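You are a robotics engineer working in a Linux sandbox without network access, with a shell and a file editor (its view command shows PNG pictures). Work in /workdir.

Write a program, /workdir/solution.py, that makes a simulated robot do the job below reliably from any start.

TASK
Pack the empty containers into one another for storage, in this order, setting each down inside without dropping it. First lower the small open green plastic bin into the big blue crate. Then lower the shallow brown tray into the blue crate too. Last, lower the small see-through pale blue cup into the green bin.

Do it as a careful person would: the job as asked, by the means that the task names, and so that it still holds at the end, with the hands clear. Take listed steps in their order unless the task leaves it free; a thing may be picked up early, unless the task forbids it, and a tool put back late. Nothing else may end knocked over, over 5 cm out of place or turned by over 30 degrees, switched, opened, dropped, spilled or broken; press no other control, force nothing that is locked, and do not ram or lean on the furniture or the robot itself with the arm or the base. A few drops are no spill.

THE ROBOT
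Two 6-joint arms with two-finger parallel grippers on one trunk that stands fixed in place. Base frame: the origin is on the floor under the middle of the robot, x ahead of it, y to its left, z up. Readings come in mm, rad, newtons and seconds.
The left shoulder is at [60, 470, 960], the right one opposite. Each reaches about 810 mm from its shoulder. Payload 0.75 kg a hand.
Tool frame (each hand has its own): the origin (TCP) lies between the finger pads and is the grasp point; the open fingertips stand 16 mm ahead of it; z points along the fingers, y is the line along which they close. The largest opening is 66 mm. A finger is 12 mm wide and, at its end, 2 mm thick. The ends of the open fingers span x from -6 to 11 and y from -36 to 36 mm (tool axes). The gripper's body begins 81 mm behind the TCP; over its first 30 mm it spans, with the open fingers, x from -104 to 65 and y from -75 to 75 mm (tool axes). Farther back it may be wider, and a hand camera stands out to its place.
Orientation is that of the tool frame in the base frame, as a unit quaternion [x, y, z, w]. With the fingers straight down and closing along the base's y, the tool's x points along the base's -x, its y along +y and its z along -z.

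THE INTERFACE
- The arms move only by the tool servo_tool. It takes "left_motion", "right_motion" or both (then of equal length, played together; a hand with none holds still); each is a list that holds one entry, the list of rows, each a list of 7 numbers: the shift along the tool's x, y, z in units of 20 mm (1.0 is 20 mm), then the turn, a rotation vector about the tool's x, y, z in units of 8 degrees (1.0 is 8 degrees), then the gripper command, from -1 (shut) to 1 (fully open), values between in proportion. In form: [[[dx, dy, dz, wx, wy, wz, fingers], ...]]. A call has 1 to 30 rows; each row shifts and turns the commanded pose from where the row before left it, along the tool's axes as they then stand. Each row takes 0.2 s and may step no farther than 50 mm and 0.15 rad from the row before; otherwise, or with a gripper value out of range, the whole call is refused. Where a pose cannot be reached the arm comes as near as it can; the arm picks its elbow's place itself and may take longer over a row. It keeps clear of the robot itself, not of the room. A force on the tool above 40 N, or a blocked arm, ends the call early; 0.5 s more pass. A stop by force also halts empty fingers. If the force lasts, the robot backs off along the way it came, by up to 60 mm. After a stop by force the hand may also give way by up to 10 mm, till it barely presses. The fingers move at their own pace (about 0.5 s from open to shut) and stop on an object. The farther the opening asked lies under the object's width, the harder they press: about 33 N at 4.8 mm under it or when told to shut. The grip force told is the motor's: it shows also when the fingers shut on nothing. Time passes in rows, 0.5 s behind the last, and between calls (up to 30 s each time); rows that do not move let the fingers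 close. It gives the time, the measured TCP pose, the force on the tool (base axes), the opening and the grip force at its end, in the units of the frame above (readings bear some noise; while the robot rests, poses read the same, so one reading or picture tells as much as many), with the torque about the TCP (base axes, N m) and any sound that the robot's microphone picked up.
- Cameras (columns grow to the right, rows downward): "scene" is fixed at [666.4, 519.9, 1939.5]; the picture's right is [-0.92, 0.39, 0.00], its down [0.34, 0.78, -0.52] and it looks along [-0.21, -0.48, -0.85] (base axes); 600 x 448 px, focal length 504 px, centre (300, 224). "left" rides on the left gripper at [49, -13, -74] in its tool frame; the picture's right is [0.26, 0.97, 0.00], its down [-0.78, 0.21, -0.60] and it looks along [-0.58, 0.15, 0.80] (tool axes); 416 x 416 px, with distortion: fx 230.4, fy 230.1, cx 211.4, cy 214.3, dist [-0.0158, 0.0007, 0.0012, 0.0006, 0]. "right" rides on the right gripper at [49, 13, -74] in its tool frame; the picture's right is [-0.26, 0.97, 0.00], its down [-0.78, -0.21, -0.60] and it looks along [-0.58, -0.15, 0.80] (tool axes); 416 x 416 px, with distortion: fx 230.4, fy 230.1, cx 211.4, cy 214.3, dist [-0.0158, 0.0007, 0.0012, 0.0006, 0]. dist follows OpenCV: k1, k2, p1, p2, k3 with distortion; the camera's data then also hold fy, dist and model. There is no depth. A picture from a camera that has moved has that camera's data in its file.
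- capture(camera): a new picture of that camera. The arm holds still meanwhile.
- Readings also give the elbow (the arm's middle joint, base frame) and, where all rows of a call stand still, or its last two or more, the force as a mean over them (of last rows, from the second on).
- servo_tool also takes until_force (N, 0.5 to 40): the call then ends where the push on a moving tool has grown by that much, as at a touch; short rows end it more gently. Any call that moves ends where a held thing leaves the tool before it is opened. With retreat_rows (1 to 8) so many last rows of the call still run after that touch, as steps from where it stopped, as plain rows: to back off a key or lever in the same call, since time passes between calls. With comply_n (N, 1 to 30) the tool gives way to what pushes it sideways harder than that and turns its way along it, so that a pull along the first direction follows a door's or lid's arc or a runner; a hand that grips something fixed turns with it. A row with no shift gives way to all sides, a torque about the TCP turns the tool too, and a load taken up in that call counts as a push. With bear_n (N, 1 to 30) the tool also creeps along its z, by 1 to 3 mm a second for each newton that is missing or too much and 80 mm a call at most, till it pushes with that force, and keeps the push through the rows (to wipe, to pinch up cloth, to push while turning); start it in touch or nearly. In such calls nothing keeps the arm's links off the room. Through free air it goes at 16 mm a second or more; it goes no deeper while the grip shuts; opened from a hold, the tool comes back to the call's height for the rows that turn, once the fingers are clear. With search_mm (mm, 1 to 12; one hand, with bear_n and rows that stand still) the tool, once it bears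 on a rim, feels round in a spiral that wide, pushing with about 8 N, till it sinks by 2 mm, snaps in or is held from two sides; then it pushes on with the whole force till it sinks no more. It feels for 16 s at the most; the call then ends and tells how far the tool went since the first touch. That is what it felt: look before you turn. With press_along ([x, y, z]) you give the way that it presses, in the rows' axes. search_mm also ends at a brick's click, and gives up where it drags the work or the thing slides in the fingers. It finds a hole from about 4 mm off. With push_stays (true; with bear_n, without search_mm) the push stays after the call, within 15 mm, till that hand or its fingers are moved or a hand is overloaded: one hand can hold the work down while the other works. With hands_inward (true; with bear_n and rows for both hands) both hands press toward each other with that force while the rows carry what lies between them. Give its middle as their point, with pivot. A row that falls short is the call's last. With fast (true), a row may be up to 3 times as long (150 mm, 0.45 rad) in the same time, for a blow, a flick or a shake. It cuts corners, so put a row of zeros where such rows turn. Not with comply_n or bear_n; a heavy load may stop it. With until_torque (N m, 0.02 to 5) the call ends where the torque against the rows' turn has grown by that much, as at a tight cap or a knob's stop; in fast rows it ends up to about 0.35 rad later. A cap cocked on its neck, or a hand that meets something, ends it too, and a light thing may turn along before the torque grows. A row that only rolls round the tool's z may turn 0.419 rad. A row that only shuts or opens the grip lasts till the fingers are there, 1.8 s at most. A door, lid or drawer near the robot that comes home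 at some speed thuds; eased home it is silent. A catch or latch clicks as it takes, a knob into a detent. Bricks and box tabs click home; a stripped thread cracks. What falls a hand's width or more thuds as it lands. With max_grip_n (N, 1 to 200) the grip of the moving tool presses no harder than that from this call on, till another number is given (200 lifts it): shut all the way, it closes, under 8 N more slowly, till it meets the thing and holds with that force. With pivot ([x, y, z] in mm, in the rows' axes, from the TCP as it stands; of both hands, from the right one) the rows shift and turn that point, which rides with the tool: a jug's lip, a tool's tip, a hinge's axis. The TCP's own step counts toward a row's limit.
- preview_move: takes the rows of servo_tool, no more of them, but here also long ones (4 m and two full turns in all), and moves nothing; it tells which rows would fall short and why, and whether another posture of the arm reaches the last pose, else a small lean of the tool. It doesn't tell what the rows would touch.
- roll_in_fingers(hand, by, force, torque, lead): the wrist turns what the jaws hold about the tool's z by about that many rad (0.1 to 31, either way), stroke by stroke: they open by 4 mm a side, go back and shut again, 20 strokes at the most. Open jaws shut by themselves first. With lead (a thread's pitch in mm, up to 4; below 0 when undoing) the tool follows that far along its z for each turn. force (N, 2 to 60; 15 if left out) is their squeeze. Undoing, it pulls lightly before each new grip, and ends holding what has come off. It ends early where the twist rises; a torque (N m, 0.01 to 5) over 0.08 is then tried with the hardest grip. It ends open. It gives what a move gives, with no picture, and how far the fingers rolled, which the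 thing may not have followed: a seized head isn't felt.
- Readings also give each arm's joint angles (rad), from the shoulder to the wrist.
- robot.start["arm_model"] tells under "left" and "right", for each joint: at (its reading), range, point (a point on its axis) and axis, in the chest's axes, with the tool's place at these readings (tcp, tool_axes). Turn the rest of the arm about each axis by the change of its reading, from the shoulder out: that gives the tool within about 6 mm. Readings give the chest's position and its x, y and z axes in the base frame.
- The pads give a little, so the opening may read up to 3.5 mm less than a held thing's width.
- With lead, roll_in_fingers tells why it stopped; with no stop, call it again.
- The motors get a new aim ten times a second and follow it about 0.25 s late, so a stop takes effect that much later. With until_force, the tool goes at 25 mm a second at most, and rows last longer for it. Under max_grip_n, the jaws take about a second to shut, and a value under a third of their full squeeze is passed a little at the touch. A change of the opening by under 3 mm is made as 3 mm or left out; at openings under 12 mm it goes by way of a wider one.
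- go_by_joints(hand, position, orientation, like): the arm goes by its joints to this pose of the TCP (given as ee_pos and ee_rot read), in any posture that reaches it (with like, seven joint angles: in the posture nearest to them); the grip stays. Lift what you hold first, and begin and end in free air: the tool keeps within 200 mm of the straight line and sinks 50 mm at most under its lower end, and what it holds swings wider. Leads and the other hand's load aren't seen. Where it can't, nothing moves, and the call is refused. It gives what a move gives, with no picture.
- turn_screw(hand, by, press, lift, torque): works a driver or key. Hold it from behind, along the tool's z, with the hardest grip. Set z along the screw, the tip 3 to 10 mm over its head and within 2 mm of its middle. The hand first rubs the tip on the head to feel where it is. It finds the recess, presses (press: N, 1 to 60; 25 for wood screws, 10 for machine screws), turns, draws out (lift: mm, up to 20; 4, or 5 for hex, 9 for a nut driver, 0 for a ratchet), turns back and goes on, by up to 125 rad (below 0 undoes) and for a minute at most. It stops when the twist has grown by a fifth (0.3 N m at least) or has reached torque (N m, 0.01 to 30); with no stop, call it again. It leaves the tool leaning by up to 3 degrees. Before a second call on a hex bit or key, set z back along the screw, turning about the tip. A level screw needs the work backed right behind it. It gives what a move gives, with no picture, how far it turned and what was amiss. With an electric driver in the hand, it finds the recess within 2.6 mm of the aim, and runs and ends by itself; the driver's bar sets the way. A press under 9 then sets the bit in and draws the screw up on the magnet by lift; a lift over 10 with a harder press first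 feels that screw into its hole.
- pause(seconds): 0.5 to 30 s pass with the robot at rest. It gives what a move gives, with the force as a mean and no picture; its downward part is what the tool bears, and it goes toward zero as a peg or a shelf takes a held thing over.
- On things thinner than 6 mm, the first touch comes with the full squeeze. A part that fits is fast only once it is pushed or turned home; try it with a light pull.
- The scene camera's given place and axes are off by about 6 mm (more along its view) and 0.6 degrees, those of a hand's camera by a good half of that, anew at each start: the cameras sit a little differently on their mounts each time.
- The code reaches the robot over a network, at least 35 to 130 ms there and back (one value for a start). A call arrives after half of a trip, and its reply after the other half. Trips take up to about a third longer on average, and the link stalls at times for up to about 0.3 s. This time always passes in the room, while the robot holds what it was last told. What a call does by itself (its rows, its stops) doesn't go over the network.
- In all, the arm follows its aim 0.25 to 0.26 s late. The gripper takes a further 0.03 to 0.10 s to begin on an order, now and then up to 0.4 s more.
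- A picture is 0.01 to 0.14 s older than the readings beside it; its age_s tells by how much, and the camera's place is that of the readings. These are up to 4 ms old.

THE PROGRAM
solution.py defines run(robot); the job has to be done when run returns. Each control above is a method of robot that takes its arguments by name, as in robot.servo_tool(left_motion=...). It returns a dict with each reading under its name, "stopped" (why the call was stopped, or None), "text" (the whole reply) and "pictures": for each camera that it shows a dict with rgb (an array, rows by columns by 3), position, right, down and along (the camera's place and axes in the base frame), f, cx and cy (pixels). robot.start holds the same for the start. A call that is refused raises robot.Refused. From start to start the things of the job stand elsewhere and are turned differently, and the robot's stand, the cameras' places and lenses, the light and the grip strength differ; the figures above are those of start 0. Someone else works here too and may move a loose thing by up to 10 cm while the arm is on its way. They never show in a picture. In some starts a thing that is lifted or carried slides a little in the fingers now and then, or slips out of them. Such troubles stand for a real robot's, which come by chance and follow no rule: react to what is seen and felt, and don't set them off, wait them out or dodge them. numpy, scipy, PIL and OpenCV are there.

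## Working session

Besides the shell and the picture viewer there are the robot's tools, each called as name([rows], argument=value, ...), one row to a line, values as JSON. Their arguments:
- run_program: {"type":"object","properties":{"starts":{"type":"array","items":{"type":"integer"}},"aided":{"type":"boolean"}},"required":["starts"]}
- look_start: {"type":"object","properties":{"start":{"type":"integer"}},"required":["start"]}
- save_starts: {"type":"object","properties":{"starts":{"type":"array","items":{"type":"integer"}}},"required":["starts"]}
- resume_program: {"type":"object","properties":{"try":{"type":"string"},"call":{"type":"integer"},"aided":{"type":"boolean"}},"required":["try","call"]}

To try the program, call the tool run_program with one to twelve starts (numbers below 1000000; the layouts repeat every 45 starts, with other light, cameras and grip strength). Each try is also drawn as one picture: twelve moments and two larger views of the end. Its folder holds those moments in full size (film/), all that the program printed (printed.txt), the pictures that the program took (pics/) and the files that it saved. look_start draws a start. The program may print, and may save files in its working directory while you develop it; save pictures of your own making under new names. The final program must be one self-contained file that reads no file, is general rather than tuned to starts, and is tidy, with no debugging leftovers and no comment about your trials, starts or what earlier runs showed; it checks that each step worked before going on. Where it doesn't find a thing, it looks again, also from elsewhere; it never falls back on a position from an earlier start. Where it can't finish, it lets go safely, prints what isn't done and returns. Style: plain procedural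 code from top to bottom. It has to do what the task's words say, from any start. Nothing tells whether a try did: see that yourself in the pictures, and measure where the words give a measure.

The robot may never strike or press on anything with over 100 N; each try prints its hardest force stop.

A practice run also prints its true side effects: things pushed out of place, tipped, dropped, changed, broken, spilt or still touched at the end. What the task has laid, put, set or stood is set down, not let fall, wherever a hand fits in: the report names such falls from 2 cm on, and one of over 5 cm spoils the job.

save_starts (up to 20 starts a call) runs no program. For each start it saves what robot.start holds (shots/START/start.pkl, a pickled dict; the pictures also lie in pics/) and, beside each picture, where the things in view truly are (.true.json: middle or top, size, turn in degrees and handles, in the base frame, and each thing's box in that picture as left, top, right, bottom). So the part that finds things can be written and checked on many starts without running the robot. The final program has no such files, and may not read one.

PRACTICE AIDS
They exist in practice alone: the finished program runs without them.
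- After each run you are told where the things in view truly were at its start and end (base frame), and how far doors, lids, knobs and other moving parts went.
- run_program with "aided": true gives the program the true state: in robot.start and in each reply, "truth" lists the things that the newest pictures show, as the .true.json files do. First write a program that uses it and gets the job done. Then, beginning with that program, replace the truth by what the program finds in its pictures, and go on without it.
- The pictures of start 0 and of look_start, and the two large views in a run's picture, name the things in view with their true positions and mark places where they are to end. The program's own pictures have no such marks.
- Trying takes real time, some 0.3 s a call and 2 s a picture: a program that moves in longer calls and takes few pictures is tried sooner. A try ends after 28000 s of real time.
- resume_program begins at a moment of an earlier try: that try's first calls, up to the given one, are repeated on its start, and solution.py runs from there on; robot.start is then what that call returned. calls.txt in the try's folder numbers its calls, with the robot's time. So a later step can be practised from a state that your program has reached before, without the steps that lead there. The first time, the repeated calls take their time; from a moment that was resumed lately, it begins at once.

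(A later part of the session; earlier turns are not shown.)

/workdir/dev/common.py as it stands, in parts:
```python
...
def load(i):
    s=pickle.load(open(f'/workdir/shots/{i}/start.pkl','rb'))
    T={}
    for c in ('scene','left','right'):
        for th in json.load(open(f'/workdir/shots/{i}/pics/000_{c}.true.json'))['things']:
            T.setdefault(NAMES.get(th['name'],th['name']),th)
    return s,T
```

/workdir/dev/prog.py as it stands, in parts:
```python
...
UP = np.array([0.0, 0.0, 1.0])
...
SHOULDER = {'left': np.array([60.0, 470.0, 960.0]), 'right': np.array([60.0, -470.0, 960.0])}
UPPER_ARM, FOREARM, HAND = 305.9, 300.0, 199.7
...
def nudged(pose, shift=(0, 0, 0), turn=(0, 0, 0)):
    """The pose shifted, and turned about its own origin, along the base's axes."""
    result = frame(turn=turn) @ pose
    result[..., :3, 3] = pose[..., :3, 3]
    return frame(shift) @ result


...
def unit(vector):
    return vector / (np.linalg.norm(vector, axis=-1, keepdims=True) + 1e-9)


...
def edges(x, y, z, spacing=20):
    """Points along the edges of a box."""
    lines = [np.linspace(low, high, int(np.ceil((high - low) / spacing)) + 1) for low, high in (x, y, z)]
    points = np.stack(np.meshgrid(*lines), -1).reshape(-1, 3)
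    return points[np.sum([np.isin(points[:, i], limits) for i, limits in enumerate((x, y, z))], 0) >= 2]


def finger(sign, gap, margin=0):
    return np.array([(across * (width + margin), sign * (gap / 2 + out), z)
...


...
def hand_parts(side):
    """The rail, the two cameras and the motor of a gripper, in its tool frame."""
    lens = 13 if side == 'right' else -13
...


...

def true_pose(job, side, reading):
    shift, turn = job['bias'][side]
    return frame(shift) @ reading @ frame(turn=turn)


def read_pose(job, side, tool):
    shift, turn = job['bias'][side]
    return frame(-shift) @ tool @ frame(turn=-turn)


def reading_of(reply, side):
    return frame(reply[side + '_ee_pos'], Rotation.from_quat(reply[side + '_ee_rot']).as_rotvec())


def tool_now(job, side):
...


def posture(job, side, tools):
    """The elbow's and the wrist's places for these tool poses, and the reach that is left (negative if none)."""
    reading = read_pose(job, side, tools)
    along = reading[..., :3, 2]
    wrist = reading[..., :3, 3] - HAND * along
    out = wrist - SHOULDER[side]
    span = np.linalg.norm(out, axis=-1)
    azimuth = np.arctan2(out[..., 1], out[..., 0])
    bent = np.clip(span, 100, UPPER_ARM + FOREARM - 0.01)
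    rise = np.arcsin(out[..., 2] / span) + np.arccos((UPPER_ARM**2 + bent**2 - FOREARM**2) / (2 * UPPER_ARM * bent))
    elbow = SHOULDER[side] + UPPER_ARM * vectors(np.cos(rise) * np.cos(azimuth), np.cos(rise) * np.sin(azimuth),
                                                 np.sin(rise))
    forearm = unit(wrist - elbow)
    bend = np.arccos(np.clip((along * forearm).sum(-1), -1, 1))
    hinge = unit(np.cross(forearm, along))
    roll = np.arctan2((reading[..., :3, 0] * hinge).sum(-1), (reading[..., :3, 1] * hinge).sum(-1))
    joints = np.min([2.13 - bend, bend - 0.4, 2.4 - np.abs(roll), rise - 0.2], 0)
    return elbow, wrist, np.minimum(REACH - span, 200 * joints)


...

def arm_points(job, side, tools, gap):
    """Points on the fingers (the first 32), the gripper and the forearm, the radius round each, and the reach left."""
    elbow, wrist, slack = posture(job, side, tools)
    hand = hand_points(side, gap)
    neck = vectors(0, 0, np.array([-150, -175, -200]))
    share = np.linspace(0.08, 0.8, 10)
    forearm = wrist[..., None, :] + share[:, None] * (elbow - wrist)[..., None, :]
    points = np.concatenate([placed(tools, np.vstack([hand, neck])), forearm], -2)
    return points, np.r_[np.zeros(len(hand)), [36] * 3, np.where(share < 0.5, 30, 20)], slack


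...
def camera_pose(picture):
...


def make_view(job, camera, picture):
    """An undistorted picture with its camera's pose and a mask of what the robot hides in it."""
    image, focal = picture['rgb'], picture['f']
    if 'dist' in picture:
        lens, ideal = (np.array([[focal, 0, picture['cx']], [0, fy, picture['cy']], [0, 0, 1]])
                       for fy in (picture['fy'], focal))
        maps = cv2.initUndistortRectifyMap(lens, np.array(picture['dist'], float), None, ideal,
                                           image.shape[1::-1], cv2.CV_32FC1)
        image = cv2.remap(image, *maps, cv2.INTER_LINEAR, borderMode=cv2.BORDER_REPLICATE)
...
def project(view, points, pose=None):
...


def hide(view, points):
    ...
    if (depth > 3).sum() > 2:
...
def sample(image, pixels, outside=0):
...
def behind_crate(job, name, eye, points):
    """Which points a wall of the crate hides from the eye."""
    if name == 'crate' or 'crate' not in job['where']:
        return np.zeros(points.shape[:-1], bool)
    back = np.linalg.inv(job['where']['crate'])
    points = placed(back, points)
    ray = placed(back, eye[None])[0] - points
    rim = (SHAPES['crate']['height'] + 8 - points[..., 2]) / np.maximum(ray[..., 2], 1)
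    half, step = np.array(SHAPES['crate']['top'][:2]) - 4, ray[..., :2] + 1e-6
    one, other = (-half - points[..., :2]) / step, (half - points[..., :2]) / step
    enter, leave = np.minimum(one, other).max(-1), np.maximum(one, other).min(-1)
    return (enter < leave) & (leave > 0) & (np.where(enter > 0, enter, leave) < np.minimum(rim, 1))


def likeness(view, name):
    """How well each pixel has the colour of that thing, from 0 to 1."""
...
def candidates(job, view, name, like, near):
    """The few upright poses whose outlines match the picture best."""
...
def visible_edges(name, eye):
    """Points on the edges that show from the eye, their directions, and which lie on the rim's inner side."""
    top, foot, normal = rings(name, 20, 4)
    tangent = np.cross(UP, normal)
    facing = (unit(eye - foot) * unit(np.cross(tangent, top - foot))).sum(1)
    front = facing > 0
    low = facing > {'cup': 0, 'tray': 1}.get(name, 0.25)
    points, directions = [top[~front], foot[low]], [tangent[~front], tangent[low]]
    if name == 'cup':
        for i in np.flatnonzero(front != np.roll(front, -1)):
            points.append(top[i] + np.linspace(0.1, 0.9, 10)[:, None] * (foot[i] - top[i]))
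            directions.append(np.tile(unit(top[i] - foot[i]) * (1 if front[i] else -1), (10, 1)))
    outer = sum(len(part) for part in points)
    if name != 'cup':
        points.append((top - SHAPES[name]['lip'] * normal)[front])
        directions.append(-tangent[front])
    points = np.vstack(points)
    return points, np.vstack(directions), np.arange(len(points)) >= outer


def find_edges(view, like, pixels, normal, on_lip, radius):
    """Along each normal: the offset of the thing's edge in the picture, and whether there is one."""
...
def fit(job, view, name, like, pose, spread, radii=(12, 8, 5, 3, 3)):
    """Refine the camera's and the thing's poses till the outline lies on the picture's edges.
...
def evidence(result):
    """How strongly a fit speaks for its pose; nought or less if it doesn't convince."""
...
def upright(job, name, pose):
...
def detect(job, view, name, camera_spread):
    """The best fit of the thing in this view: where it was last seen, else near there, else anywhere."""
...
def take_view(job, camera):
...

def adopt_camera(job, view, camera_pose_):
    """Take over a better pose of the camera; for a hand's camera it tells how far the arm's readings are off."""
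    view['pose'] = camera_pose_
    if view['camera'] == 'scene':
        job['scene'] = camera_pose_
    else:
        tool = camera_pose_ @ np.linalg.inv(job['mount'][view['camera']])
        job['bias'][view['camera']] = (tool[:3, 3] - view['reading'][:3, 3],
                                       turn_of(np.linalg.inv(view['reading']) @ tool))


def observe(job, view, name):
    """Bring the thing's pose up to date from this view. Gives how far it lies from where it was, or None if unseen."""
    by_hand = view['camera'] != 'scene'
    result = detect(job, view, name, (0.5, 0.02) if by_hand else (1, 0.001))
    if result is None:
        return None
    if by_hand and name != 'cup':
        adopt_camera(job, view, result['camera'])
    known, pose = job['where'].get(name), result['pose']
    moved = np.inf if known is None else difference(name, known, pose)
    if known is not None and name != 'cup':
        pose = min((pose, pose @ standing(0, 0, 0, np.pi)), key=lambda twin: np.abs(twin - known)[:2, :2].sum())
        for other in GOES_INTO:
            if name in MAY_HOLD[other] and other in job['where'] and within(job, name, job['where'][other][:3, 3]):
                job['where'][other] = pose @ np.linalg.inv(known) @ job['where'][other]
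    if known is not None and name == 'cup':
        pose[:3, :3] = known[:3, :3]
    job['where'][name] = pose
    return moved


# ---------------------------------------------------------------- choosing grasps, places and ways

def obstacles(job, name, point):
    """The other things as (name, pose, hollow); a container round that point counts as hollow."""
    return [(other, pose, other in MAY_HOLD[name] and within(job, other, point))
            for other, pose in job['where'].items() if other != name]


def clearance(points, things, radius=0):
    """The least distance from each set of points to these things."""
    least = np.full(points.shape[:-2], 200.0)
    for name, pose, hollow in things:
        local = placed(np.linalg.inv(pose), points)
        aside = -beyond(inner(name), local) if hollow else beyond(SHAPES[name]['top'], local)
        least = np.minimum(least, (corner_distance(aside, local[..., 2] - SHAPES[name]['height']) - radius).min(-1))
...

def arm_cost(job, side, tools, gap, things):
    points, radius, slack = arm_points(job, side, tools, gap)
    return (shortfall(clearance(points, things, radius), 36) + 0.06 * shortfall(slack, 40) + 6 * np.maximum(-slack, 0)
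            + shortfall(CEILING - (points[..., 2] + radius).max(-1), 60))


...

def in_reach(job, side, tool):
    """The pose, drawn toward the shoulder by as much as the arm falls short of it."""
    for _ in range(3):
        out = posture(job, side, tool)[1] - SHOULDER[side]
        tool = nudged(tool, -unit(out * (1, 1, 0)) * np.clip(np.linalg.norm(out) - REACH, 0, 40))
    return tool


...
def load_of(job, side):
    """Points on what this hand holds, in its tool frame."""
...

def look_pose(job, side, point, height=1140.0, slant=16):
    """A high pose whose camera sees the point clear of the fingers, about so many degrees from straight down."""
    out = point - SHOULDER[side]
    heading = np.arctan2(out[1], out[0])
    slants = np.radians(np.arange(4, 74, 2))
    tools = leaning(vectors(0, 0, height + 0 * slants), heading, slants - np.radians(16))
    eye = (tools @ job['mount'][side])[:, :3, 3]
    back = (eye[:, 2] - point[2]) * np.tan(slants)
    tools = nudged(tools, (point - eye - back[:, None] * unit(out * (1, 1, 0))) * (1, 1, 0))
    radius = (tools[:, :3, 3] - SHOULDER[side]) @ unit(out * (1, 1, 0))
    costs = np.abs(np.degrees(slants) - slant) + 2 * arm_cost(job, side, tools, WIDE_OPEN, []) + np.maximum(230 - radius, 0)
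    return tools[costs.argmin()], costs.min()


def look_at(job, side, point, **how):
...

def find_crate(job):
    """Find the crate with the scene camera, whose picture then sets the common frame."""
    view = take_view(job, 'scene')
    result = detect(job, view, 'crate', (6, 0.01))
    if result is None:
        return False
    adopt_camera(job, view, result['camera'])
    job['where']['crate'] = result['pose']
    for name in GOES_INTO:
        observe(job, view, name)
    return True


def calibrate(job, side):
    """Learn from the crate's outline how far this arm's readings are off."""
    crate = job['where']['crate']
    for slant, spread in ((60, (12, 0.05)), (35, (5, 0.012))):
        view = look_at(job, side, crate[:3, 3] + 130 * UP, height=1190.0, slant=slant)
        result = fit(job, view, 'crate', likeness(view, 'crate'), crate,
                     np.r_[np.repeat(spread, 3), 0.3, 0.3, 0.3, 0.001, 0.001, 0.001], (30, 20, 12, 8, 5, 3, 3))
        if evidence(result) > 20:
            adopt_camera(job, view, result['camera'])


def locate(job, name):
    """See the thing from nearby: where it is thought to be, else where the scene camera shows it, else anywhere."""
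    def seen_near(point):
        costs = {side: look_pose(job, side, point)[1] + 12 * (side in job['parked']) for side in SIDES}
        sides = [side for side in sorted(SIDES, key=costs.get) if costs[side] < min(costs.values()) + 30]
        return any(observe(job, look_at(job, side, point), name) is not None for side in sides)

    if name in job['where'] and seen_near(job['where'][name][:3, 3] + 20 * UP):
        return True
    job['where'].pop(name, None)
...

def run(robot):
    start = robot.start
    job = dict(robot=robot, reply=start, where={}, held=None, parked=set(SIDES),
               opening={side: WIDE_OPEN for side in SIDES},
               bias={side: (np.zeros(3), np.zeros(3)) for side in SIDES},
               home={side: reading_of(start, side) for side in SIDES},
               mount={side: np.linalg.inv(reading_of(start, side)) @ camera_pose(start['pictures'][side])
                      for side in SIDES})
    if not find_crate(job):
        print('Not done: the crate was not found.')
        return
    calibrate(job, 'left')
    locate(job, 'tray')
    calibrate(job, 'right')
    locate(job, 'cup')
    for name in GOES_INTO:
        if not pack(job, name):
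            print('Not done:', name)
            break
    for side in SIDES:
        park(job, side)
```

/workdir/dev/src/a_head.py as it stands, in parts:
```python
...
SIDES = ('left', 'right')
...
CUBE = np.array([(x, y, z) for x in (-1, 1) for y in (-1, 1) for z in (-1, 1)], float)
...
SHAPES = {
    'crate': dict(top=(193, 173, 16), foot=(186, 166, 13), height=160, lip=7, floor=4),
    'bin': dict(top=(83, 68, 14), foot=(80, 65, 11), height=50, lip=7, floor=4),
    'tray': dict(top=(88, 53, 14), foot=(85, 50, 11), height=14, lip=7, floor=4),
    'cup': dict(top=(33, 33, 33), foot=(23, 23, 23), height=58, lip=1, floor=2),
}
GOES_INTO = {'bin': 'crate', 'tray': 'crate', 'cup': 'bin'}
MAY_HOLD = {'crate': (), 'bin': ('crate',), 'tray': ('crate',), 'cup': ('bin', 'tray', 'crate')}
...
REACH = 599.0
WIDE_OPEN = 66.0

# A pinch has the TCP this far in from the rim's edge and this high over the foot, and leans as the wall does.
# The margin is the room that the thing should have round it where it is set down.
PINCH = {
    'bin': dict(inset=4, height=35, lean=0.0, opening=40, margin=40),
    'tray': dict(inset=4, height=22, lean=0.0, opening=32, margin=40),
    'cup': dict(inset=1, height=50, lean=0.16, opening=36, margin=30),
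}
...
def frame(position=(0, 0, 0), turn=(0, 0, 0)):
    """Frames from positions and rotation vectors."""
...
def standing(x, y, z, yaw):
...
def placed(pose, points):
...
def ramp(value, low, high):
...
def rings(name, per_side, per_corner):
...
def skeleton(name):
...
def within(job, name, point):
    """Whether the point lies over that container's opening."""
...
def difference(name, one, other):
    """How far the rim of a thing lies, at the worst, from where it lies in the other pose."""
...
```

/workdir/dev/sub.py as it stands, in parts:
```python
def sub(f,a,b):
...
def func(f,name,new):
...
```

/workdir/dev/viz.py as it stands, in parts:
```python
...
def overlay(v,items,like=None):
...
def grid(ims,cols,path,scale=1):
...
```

```bash
cd /workdir/dev; cp prog.py prog_old.py; cp -r src src_old; cat sub.py build.sh; cat > e1.py <<'E'
from sub import *
import re
# ---- arm
func('b_arm.py','true_pose','''def joint_levers(side, tool):
    """How the tool shifts (first three rows) and turns for a small turn of each joint."""
    elbow, wrist, _ = posture(side, tool)
    across, forearm = unit(np.cross(UP, wrist - SHOULDER[side])), unit(wrist - elbow)
    axes = np.array([UP, across, across, forearm, unit(np.cross(forearm, tool[:3, 2])), tool[:3, 2]])
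    points = np.array([SHOULDER[side], SHOULDER[side], elbow, wrist, wrist, wrist])
    return np.hstack([np.cross(axes, tool[:3, 3] - points), axes]).T


def true_pose(job, side, reading):
    """Where the tool is at this reading, given how far each joint's reading is off."""
    return nudged(reading, *np.split(joint_levers(side, reading) @ job['bias'][side], 2))
''')
func('b_arm.py','read_pose','''def read_pose(job, side, tool):
    reading = tool
    for _ in range(3):
        reading = nudged(tool, *np.split(-joint_levers(side, reading) @ job['bias'][side], 2))
    return reading
''')
sub('b_arm.py','''def posture(job, side, tools):''','def posture(side, tools):')
sub('b_arm.py','''    reading = read_pose(job, side, tools)
    along = reading[..., :3, 2]
    wrist = reading[..., :3, 3] - HAND * along''','''    along = tools[..., :3, 2]
    wrist = tools[..., :3, 3] - HAND * along''')
sub('b_arm.py','(reading[..., :3, 0] * hinge).sum(-1), (reading[..., :3, 1] * hinge)','(tools[..., :3, 0] * hinge).sum(-1), (tools[..., :3, 1] * hinge)')
import glob
for f in glob.glob('src/*.py'):
    s=open(f).read()
    for n in ('posture','arm_points','arm_cost','in_reach','look_pose'): s=s.replace(n+'(job, ',n+'(')
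    open(f,'w').write(s)
E
python3 e1.py; grep -n "job" src/d_plan.py | head -50
```

```text
def sub(f,a,b):
    f='/workdir/dev/src/'+f; s=open(f).read(); assert a in s,(f,a); open(f,'w').write(s.replace(a,b))
def func(f,name,new):
    import re
    f='/workdir/dev/src/'+f; s=open(f).read(); a=s.index('def '+name+'(')
    m=re.search(r'\n\n\n(?=\S)',s[a:]); b=a+m.start()+1 if m else len(s)
    open(f,'w').write(s[:a]+new.strip('\n')+'\n'+s[b:])
#!/bin/sh
cd /workdir/dev && cat src/[a-z]_*.py > prog.py
5:def obstacles(job, name, point):
7:    return [(other, pose, other in MAY_HOLD[name] and within(job, other, point))
8:            for other, pose in job['where'].items() if other != name]
62:def pick_costs(job, side, name, grasps):
64:    pose = job['where'][name]
67:    cost = arm_cost(side, tools, PINCH[name]['opening'], obstacles(job, name, pose[:3, 3]))
69:    if not within(job, 'crate', pose[:3, 3]):
79:def placing(job, side, name, grasps, grasp_costs):
81:    container = job['where'][GOES_INTO[name]]
82:    things = obstacles(job, name, container[:3, 3])
107:def best_placing(job, name):
109:    held = job['held']
111:        return placing(job, held['side'], name, held['grasp'][None, None, None], np.zeros((1, 1, 1)))
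113:    costs = {side: grasp_costs + pick_costs(job, side, name, grasps) for side in SIDES}
114:    return min((placing(job, side, name, grasps, costs[side]) for side in SIDES if costs[side].min() < TOO_COSTLY),
118:def choose(job, name):
120:    first, later = best_placing(job, name), None
123:    if name == 'bin' and 'tray' in job['where'] and not packed(job, 'tray'):
124:        later = best_placing(dict(job, where={key: job['where'][key] for key in ('crate', 'tray')}), 'tray')
143:def headroom(job, side, tools, load):
146:    return placed(tools, points)[..., 2].min(-1) - job['where']['crate'][2, 3] - SHAPES['crate']['height'] - 30
149:def way_up(job, side, tool, gap, load, things, gaze=None):
154:        rise = -headroom(job, side, nudged(tool, turn=vectors(*(slope + curve)[:, 0, 2:].T, 0) / 250), load)
167:            seen = placed(np.linalg.inv(tools[:, 2] @ job['mount'][side]), gaze[None])[:, 0]
183:def way_across(job, side, start, end, load):
200:    return [in_reach(side, raised(tool, max(-headroom(job, side, tool, load), 0))) for tool in way] + [end]
```

```bash
cd /workdir/dev; cat > e2.py <<'E'
from sub import *
F='c_see.py'
func(F,'make_view','''def aimed(job, view, bias):
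    """Where the view's camera is if its stand, or the joints of its arm, are off by this much."""
    return nudged(view['told'], *np.split(view['levers'] @ bias, 2)) @ job['mount'][view['camera']]


def make_view(job, camera, picture):
    """An undistorted picture with its camera's pose and a mask of what the arms hide in it."""
    image, focal = picture['rgb'], picture['f']
    if 'dist' in picture:
        lens, ideal = (np.array([[focal, 0, picture['cx']], [0, fy, picture['cy']], [0, 0, 1]])
                       for fy in (picture['fy'], focal))
        maps = cv2.initUndistortRectifyMap(lens, np.array(picture['dist'], float), None, ideal,
                                           image.shape[1::-1], cv2.CV_32FC1)
        image = cv2.remap(image, *maps, cv2.INTER_LINEAR, borderMode=cv2.BORDER_REPLICATE)
    told = camera_pose(picture) @ np.linalg.inv(job['told_mount'][camera])
    view = dict(camera=camera, image=image.astype(np.float32), focal=focal, centre=(picture['cx'], picture['cy']),
                told=told, levers=joint_levers(camera, told) if camera in SIDES else np.eye(6),
                hidden=np.zeros(image.shape[:2], np.float32))
    view['pose'] = aimed(job, view, job['bias'][camera])
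    for side in SIDES:
        tool = true_pose(job, side, told) if side == camera else tool_now(job, side)
        for sign in (-1, 1):
            hide(view, placed(tool, finger(sign, job['reply'][side + '_finger_gap'], 3 if side == camera else 10)))
        if side != camera:
            elbow, wrist, _ = posture(side, tool)
            for part in hand_parts(side):
                hide(view, placed(tool, part), 12)
            for limb in ((SHOULDER[side], elbow), (elbow, wrist), (wrist, placed(tool, -100 * UP[None])[0])):
                hide(view, np.array(limb), 32)
    return view
''')
func(F,'hide','''def hide(view, points, margin=0):
    pixels, depth = project(view, (points[:, None] + CUBE * margin).reshape(-1, 3))
    if (depth > 3).sum() > 2:
        cv2.fillConvexPoly(view['hidden'], cv2.convexHull(pixels[depth > 3].clip(-9000, 9000).astype(np.int32)), 1)
''')
sub(F,"""    if name == 'crate' or 'crate' not in job['where']:""","""    if name not in GOES_INTO or 'crate' not in job['where']:""")
sub(F,'''    top, foot, normal = rings(name, 20, 4)
    tangent''','''    if name == 'fingers':
        lines = [line for corners in (FINGER_TIP, FINGER_TIP[::-1] * (1, -1, 1)) for line in zip(corners, corners[1:])]
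        points = np.vstack([np.linspace(a, b, 10)[1:-1] for a, b in lines])
        return points, np.repeat([unit(a - b) for a, b in lines], 8, 0), np.zeros(len(points), bool)
    top, foot, normal = rings(name, 20, 4)
    tangent''')
func(F,'fit','''def fit(job, view, name, like, pose, spread, reaches=(24, 16, 10, 6, 4, 4), pivot=None):
    """Refine the camera's bias and the thing's pose till the outline lies on the picture's edges.

    spread says how far the thing may be shifted and turned about the pivot, reaches how far off edges are sought.
    """
    bias, doubt = job['bias'][view['camera']], np.linalg.cholesky(job['doubt'][view['camera']] + 1e-12 * np.eye(6))
    pivot = pose if pivot is None else pivot
    offset = np.linalg.inv(pivot) @ pose

    def poses(change):
        """The change is counted in units of how far each may be off."""
        return aimed(job, view, bias + doubt @ change[:6]), pivot @ frame(*np.split(change[6:] * spread, 2)) @ offset

    def shown(change, points):
        camera, thing = poses(change)
        return project(view, placed(thing, points), camera)

    change = np.zeros(12)
    for reach in reaches:
        camera, thing = poses(change)
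        points, direction, on_lip = visible_edges(name, (np.linalg.inv(thing) @ camera)[:3, 3])
        pixels, depth = shown(change, points)
        normal = unit(shown(change, points + direction / 2)[0] - pixels)[:, ::-1] * (-1, 1)
        seen = (depth > 25) & (sample(view['hidden'], pixels[None], 1)[0] == 0)
        seen &= ~behind_crate(job, name, camera[:3, 3], placed(thing, points))
        if seen.sum() < 10:
            return None
        counts = (points[:, 2] != 0) | (name == 'cup')
        radius = int(np.clip(reach * view['focal'] / np.median(depth[seen]), 3, 45))
        shift, found = find_edges(view, like, pixels[seen], normal[seen], on_lip[seen], radius)
        if found.sum() < 10:
            return None
        used = np.flatnonzero(seen)[found]
        points, normal, grain = points[used], normal[used], np.maximum(1, 1.2 * view['focal'] / depth[used])
        target = pixels[used] + shift[found, None] * normal
        for _ in range(4):
            miss, *varied = (((shown(change + step, points)[0] - target) * normal).sum(1) / grain
                             for step in [0, *np.eye(12) / 1000])
            slope = (np.array(varied) - miss).T * 1000
            weight = 0.25 / (1 + (miss / np.maximum(1, radius / grain / 4)) ** 2)
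            left_open = np.linalg.inv(slope.T @ (slope * weight[:, None]) + np.eye(12))
            change = change - left_open @ (slope.T @ (weight * miss) + change)
    count = int(((np.abs(miss) < 1.5) & counts[used]).sum())
    return dict(pose=poses(change)[1], bias=bias + doubt @ change[:6], doubt=doubt @ left_open[:6, :6] @ doubt.T,
                count=count, share=count / max((seen & counts).sum(), 1), strain=np.abs(change).max(),
                vagueness=(np.sqrt(left_open.diagonal()[6:]) * spread)[:2].max())
''')
func(F,'detect','''def detect(job, view, name):
    """The best fit of the thing in this view: where it was last seen, else near there, else anywhere."""
    like, known = likeness(view, name), job['where'].get(name)
    if known is not None:
        result = fit(job, view, name, like, upright(job, name, known), (12, 12, 3, 0.004, 0.004, 0.1))
        if evidence(result) > 14 and result['share'] > 0.75 and difference(name, known, result['pose']) < 20:
            return result
    for near in ([] if known is None else [known]) + [None]:
        results = [fit(job, view, name, like, upright(job, name, pose), (100, 100, 3, 0.004, 0.004, 0.6))
                   for pose in candidates(job, view, name, like, near)]
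        best = max((result for result in results if result and result['vagueness'] < 20), key=evidence, default=None)
        if evidence(best) > 30:
            return best
    return None
''')
func(F,'adopt_camera','''def adopt_bias(job, view, result):
    """Take over what a fit tells of the camera's bias. That of an arm may change again as it moves."""
    camera = view['camera']
    job['bias'][camera] = result['bias']
    job['doubt'][camera] = result['doubt'] + np.diag(JOINT_DRIFT) ** 2 if camera in SIDES else np.zeros((6, 6))
    view['pose'] = aimed(job, view, result['bias'])


def find_mount(job, views):
    """Tell from the open fingers, which stay dark in all of a hand's views, how its camera truly sits."""
    side = views[0]['camera']
    view = dict(views[0], image=np.max([view['image'] for view in views], 0), hidden=0 * views[0]['hidden'])
    camera = aimed(job, view, job['bias'][side])
    result = fit(dict(job, doubt={side: np.zeros((6, 6))}), view, 'fingers', ramp(view['image'].max(-1), 115, 65),
                 camera @ np.linalg.inv(job['mount'][side]), (5, 5, 5, 0.006, 0.006, 0.006), (10, 6, 3, 2, 1), camera)
    if evidence(result) > 15:
        job['mount'][side] = np.linalg.inv(result['pose']) @ camera
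''')
func(F,'observe','''def observe(job, view, name):
    """Bring the thing's pose up to date from this view. Gives how far it lies from where it was, or None if unseen."""
    result = detect(job, view, name)
    if result is None:
        return None
    known, pose = job['where'].get(name), result['pose']
    moved = np.inf if known is None else difference(name, known, pose)
    if view['camera'] in SIDES:
        adopt_bias(job, view, result)
    elif moved < 6:
        return moved
    if known is not None and name == 'cup':
        pose[:3, :3] = known[:3, :3]
    elif known is not None:
        pose = min((pose, pose @ standing(0, 0, 0, np.pi)), key=lambda twin: np.abs(twin - known)[:2, :2].sum())
        for other in GOES_INTO:
            if name in MAY_HOLD[other] and other in job['where'] and within(job, name, job['where'][other][:3, 3]):
                job['where'][other] = pose @ np.linalg.inv(known) @ job['where'][other]
    job['where'][name] = pose
    return moved


def check_hold(job, view):
    """See how the held thing sits in the fingers, then mask it. Gives how far it has slid, or None if unseen."""
    held = job['held']
    tool = tool_now(job, held['side'])
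    pose = tool @ np.linalg.inv(held['grasp'])
    result = fit(job, view, held['name'], likeness(view, held['name']), pose, (5, 5, 4, 0.08, 0.1, 0.05), pivot=tool)
    slid = None
    if evidence(result) > 30:
        held['grasp'] = np.linalg.inv(result['pose']) @ tool
        slid = np.linalg.norm(placed(result['pose'] - pose, skeleton(held['name'])), axis=1).max()
    hide(view, placed(tool, load_of(job, held['side'])), 8)
    return slid
''')
sub('a_head.py','''WIDE_OPEN = 66.0
''','''WIDE_OPEN = 66.0
FINGER_TIP = np.array([(-6.3, 33, -12), (-1.5, 33, 16), (8.8, 33, 16), (15.5, 41.5, -12)])

# How far the scene camera's pose and the joints' readings may be off, and how much the latter changes between looks.
STAND_DOUBT = (6, 6, 6, 0.01, 0.01, 0.01)
JOINT_DOUBT = (0.02, 0.02, 0.02, 0.045, 0.045, 0.045)
JOINT_DRIFT = (0.003, 0.003, 0.003, 0.008, 0.008, 0.008)
''')
J='f_job.py'
func(J,'find_crate','''def find_crate(job):
    """Find the crate with the scene camera, whose picture then sets the common frame."""
    view = take_view(job, 'scene')
    result = detect(job, view, 'crate')
    if result is None:
        return False
    adopt_bias(job, view, result)
    job['where']['crate'] = result['pose']
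    for name in GOES_INTO:
        observe(job, view, name)
    return True
''')
func(J,'calibrate','''def calibrate(job, side):
    """Learn from the fingers how this hand's camera sits, and from the crate how far the arm's readings are off."""
    first = make_view(job, side, job['robot'].start['pictures'][side])
    for slants in ((60, 35), (48, 25)):
        middle = job['where']['crate'][:3, 3] + 130 * UP
        views = [look_at(job, side, middle, height=1190.0, slant=slant) for slant in slants]
        if (observe(job, take_view(job, 'scene'), 'crate') or 0) > 6:
            continue
        find_mount(job, [first, *views])
        done = False
        for view in views:
            result = fit(job, view, 'crate', likeness(view, 'crate'), job['where']['crate'],
                         (1, 1, 1, 0.002, 0.002, 0.002), (50, 32, 20, 12, 8, 5, 4))
            if evidence(result) > 20:
                adopt_bias(job, view, result)
                done = True
        if done:
            return True
    return False
''')
s=open('src/'+J).read(); a=s.index('    start = robot.start'); b=s.index("    if not find_crate")
s=s[:a]+"    job = new_job(robot)\n"+s[b:]
s=s.replace('def run(robot):','''def new_job(robot):
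    start = robot.start
    home = {side: reading_of(start, side) for side in SIDES}
    mount = {side: np.linalg.inv(home[side]) @ camera_pose(start['pictures'][side]) for side in SIDES}
    mount['scene'] = np.eye(4)
    return dict(robot=robot, reply=start, where={}, held=None, home=home, parked=set(SIDES),
                opening=dict.fromkeys(SIDES, WIDE_OPEN), mount=mount, told_mount=dict(mount),
                bias={camera: np.zeros(6) for camera in mount},
                doubt={camera: np.diag(JOINT_DOUBT if camera in SIDES else STAND_DOUBT) ** 2 for camera in mount})


def run(robot):''')
open('src/'+J,'w').write(s)
E
python3 e2.py; ./build.sh; cat > rp.py <<'E'
# replay logged views with the present estimator
import sys,os,glob,pickle,types,numpy as np,cv2
import prog as P
from viz import overlay,grid
np.set_printoptions(precision=1,suppress=True,linewidth=200)
def tpose(t): return P.standing(*t['centre'][:2],t['foot_top_z'][0],np.radians(t['yaw']))
M=pickle.load(open('meas.pkl','rb'))
def replay(run,verbose=True):
    Vs=pickle.load(open(f'/workdir/runs/{run}/views.pkl','rb')); st=run.split('start')[1]
    s=pickle.load(open(f'/workdir/shots/{st}/start.pkl','rb'))
    job=P.new_job(types.SimpleNamespace(start=s)); cal={d:[] for d in P.SIDES}; out=[]; off=0
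    meas={r['k']:r for r in M.get(run,[])}
    for k,V in enumerate(Vs):
        old=V['job']; job['reply']=old['reply']; cam=V['cam']; v=P.make_view(job,cam,V['pic']); line=f'{k:2d} {cam[0]}'
        job['held']=old['held'] and dict(old['held'])
        for n in P.GOES_INTO:
            if n not in old['where']: job['where'].pop(n,None)
            elif k and (n not in job['where'] or P.difference(n,old['where'][n],job['where'][n])>150): job['where'][n]=old['where'][n]
        if k==0:
            r=P.detect(job,v,'crate'); P.adopt_bias(job,v,r); job['where']['crate']=r['pose']; off=r['pose'][:3,3]-tpose(V['truth']['crate'])[:3,3]; line+=f' off {off}'
        if cam!='scene' and len(cal[cam])<2:
            cal[cam].append(v)
            if len(cal[cam])==2:
                P.find_mount(job,[P.make_view(job,cam,s['pictures'][cam])]+cal[cam]); line+=f" mount {(np.linalg.inv(job['told_mount'][cam])@job['mount'][cam])[:3,3]}"
                for w in cal[cam]:
                    r=P.fit(job,w,'crate',P.likeness(w,'crate'),job['where']['crate'],(1,1,1,.002,.002,.002),(50,32,20,12,8,5,4))
                    if P.evidence(r)>20: P.adopt_bias(job,w,r)
                    line+=f" n{r['count']} s{r['share']:.2f} {np.degrees(job['bias'][cam])}"
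                out.append(line)
            continue
        if k in meas:
            e=np.hstack([(((P.project(v,m['W']+off)[0]-m['t'])*m['n']).sum(1)*P.project(v,m['W']+off)[1]/v['focal']) for m in meas[k]['meas']]); line+=f' pred {np.sqrt((e**2).mean()):.1f}'
        if job['held']:
            if cam=='scene':
                h=job['held']; t=V['truth'].get(h['name']); c=lambda: P.placed(P.tool_now(job,h['side'])@np.linalg.inv(h['grasp']),P.SHAPES[h['name']]['height']/2*P.UP[None])[0]-t['centre']-off
                if t: b=c(); sl=P.check_hold(job,v); out.append(line+f" HELD {h['name']} {b} -> {c() if sl else None} slid {sl and round(sl)} tilt {np.degrees(np.arccos((P.tool_now(job,h['side'])@np.linalg.inv(h['grasp']))[2,2])):.0f}/{t['tilt']}")
            continue
        names=list(P.GOES_INTO)
        if cam!='scene':
            ax=v['pose']; sc=lambda n: np.linalg.norm(P.project(v,np.array([V['truth'][n]['centre']],float))[0][0]-(208,130))
            names=sorted([n for n in names if n in V['truth']],key=sc)[:1]
        for n in names:
            t=V['truth'].get(n); r=P.detect(job,v,n); P.observe(job,v,n)
            if t: line+=f' {n} '+('None' if r is None else f"n{r['count']} s{r['share']:.2f} {r['pose'][:3,3]-tpose(t)[:3,3]-off}")
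        out.append(line)
    return out
if __name__=='__main__':
    from multiprocessing import Pool
    with Pool(4) as p:
        for run,o in zip(sys.argv[1:],p.map(replay,sys.argv[1:])): print('---',run); print('\n'.join(o))
E
nproc; time python3 rp.py 009_start2 009_start7 | tr -s ' '
```

```text
2
--- 009_start2
 0 s off [ 2.8 1.1 -2.3] bin n80 s0.83 [1.2 4.1 4.1] tray None cup None
 2 l mount [-0.2 1.5 6.5] n41 s1.00 [0.1 1.3 0.5 0.9 0.2 3.5] n33 s0.97 [0.5 1.2 0.1 0.6 0.7 3.9]
 3 s bin n54 s0.90 [1.8 3.1 4.1] tray None cup None
 4 l pred 5.2 tray None
 5 l pred 3.2 tray n63 s0.84 [-2.4 2.4 0.1]
 6 l pred 2.5 tray n80 s0.83 [-0.6 1.4 -1.1]
 8 r mount [ 1.6 -0. 12.1] n37 s0.93 [-0.7 -0.8 -0.1 3.1 1.5 3.2] n34 s0.89 [-0.8 -0.8 -0.1 3.3 1.5 3.1]
 9 s bin None tray None cup None
10 r pred 10.3 cup n73 s0.90 [-9.7 -1.4 5.2]
11 r pred 7.6 cup n90 s0.90 [-8.8 -1.2 4.9]
12 r pred 6.2 bin n77 s0.99 [-6.7 -0.3 4.2]
13 r pred 5.8 tray None
14 r pred 4.4 bin n83 s1.00 [-6.8 -0.5 4.2]
15 r pred 4.3 tray None
16 r pred 4.9 bin n81 s0.99 [-7.1 -0.7 4.1]
17 r pred 4.6 tray None
18 r pred 5.2 bin n83 s1.00 [-7.5 -0.6 4.1]
19 r pred 4.8 tray None
20 r pred 5.5 bin n83 s1.00 [-7.6 -0.5 4.3]
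21 r pred 4.7 tray None
22 r pred 5.4 bin n82 s1.00 [-7.6 -0.3 4.1]
23 r pred 5.5 tray None
--- 009_start7
 0 s off [-1.5 5.3 -1.5] bin n44 s1.00 [-2.2 2.4 3.5] tray None cup n53 s0.91 [-5.5 1.1 3.6]
 2 l mount [3.2 0.6 0.6] n49 s1.00 [ 0.1 -0. 0. 0.9 -1.6 -0.7] n34 s1.00 [-0.2 -0.2 0.1 1.1 -1.4 -1.2]
 3 s bin n44 s0.98 [-2.3 2.4 3.4] tray None cup n52 s0.87 [-5.4 1.3 3.6]
 4 l pred 4.8 tray n33 s1.00 [ 5.2 -3.9 0.3]
 5 l pred 4.7 tray n81 s0.99 [ 4.6 -3.4 0.1]
 7 r mount [ 0.9 -2.4 -0.3] n39 s0.85 [ 1. 0.6 -0.7 -0.7 -1.6 0.4] n36 s1.00 [ 1.5 0.5 -0.7 -1.5 -1.4 1.4]
 8 r cup n100 s1.00 [3.1 0.8 3. ]
 9 r pred 6.0 bin n81 s1.00 [ 4.8 -2.9 3.1]
10 r pred 4.9 bin n58 s1.00 [ 4.5 -2.5 3. ]
11 r pred 6.2 bin n82 s1.00 [ 5.6 -2.8 3.6]
12 r pred 6.1 bin n59 s0.97 [ 5. -2.5 3.3]
13 r pred 6.2 bin n81 s0.99 [ 5.6 -2.5 3.6]
14 r pred 5.2 bin n66 s1.00 [ 6.3 -3. 3.1]
16 s HELD bin [ 6.3 -3.3 3.9] -> None slid None tilt 1/1
18 s HELD bin [ 0.7 -1.1 5.3] -> None slid None tilt 12/12
19 r pred 3.2 bin n82 s0.99 [-0.2 0.9 1.7]
20 l pred 4.8 tray n83 s1.00 [ 5.5 -2.8 0. ]
21 l pred 4.8 tray n47 s0.98 [ 5.8 -0.3 -0.4]
23 s HELD tray [ 6. 6.3 -4.5] -> None slid None tilt 6/6
25 s HELD tray [ 9.1 -7. 0.6] -> None slid None tilt 17/17
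26 l pred 5.1 tray n87 s0.99 [ 5.6 -1.5 0.3]
27 r cup n100 s1.00 [4.8 2.4 2.9]
28 r pred 10.2 cup n86 s0.86 [5.3 5. 2.3]
30 s HELD cup [ 8.7 4.3 -1. ] -> None slid None tilt 5/13
32 s HELD cup [5.7 3.7 1.7] -> None slid None tilt 15/23
33 r pred 3.3 cup n100 s1.00 [-2.1 -1.8 3.7]
real	0m29.999s
user	0m32.135s
sys	0m3.583s
```

```bash
cd /workdir/dev; python3 - <<'E'
s=open('rp.py').read()
s=s.replace("""sc=lambda n: np.linalg.norm(P.project(v,np.array([V['truth'][n]['centre']],float))[0][0]-(208,130))""","""sc=lambda n: (lambda px,d: np.linalg.norm(px[0]-(208,130))+1e4*(d[0]<0)+d[0])(*P.project(v,np.array([V['truth'][n]['centre']],float)))""")
s=s.replace("if t: b=c(); sl=P.check_hold(job,v);","if t: b=c(); dbg(job,v,run,k); sl=P.check_hold(job,v);")
s=s.replace("def replay(","""def dbg(job,v,run,k):
    h=job['held']; tool=P.tool_now(job,h['side']); pose=tool@np.linalg.inv(h['grasp'])
    r=P.fit(job,v,h['name'],P.likeness(v,h['name']),pose,(5,5,4,.08,.1,.05),pivot=tool)
    im=overlay(v,[(h['name'],pose,None,(0,255,255))]+([(h['name'],r['pose'],None,(0,0,255))] if r else []))
    c=P.project(v,pose[:3,3][None])[0][0].round().astype(int); im=cv2.copyMakeBorder(im,90,90,90,90,0)[c[1]:c[1]+180,c[0]:c[0]+180]
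    im=cv2.resize(im,None,fx=1.5,fy=1.5); cv2.putText(im,f"{run[4:]}:{k} "+(f"n{r['count']} s{r['share']:.2f}" if r else ''),(3,15),0,.5,(255,0,255),2); cv2.imwrite(f'/tmp/h_{run}_{k:02d}.png',im)
def replay(""")
open('rp.py','w').write(s)
E
rm -f /tmp/h_*; python3 rp.py 008_start1 009_start23 009_start3 009_start5 009_start7 009_start9 | tr -s ' ' > rp.txt; grep -E "^---|HELD" rp.txt; python3 -c "
from viz import *
import glob
grid([cv2.imread(f) for f in sorted(glob.glob('/tmp/h_*'))],6,'v.png')"
```

```text
--- 008_start1
10 s HELD bin [-5.3 1.2 2.6] -> [0.5 0.8 0. ] slid 7 tilt 2/2
12 s HELD bin [ 0.8 -0.3 7.9] -> [ 0.1 -3. 1. ] slid 13 tilt 9/12
17 s HELD tray [-3. 2.7 2.8] -> [1.3 3. 0.5] slid 7 tilt 4/1
19 s HELD tray [-8.6 1.7 -2.8] -> None slid None tilt 15/13
24 s HELD cup [-2.8 3. 4.8] -> [0. 5.6 5. ] slid 5 tilt 8/12
26 s HELD cup [-0.8 1.9 7.3] -> [4.4 5.2 6.9] slid 7 tilt 15/16
--- 009_start23
12 s HELD bin [-3.5 7.8 4.6] -> [-1. 4.6 4.2] slid 9 tilt 3/2
14 s HELD bin [-9.2 10. 5.9] -> [-3.1 6.9 6.4] slid 11 tilt 9/10
21 s HELD tray [-16. 6.6 -1.6] -> [-1.5 4. 3. ] slid 19 tilt 12/11
23 s HELD tray [-9.9 -9.6 -4.2] -> None slid None tilt 16/19
--- 009_start3
10 s HELD bin [-4. 7. 2.3] -> None slid None tilt 2/2
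12 s HELD bin [-2.7 3.5 6.3] -> None slid None tilt 10/10
17 s HELD tray [ 5.5 -3.1 1.5] -> None slid None tilt 2/2
19 s HELD tray [-2.8 0.3 -0.9] -> [-0.8 -1.5 1.7] slid 7 tilt 17/14
--- 009_start5
14 s HELD bin [ 0.4 -1.2 5. ] -> None slid None tilt 1/1
16 s HELD bin [-0.7 -1.3 5.4] -> [-1.9 -1.8 -0.5] slid 10 tilt 4/5
21 s HELD tray [ 0.8 -1.6 -3.1] -> None slid None tilt 3/4
23 s HELD tray [-0.9 8.9 -4.2] -> [ 0.9 0.6 -0.7] slid 12 tilt 4/3
--- 009_start7
16 s HELD bin [ 6.3 -3.3 3.9] -> None slid None tilt 1/1
18 s HELD bin [ 0.7 -1.1 5.3] -> None slid None tilt 12/12
23 s HELD tray [ 6. 6.3 -4.5] -> None slid None tilt 6/6
25 s HELD tray [ 9.1 -7. 0.6] -> None slid None tilt 17/17
30 s HELD cup [ 8.7 4.3 -1. ] -> None slid None tilt 5/13
32 s HELD cup [5.7 3.7 1.7] -> None slid None tilt 15/23
--- 009_start9
13 s HELD bin [10.2 3.7 2.9] -> None slid None tilt 0/1
15 s HELD bin [ 4. 1.5 10.4] -> None slid None tilt 10/11
20 s HELD tray [3.3 4.6 3.8] -> [5.6 0.9 5.3] slid 9 tilt 3/2
22 s HELD tray [-6.4 -1.1 7. ] -> [4.3 3.8 5.2] slid 13 tilt 12/12
27 s HELD cup [13.2 11.3 5.6] -> None slid None tilt 3/7
29 s HELD cup [5.6 1.5 7.2] -> [1.7 4.9 5.1] slid 7 tilt 18/20
```

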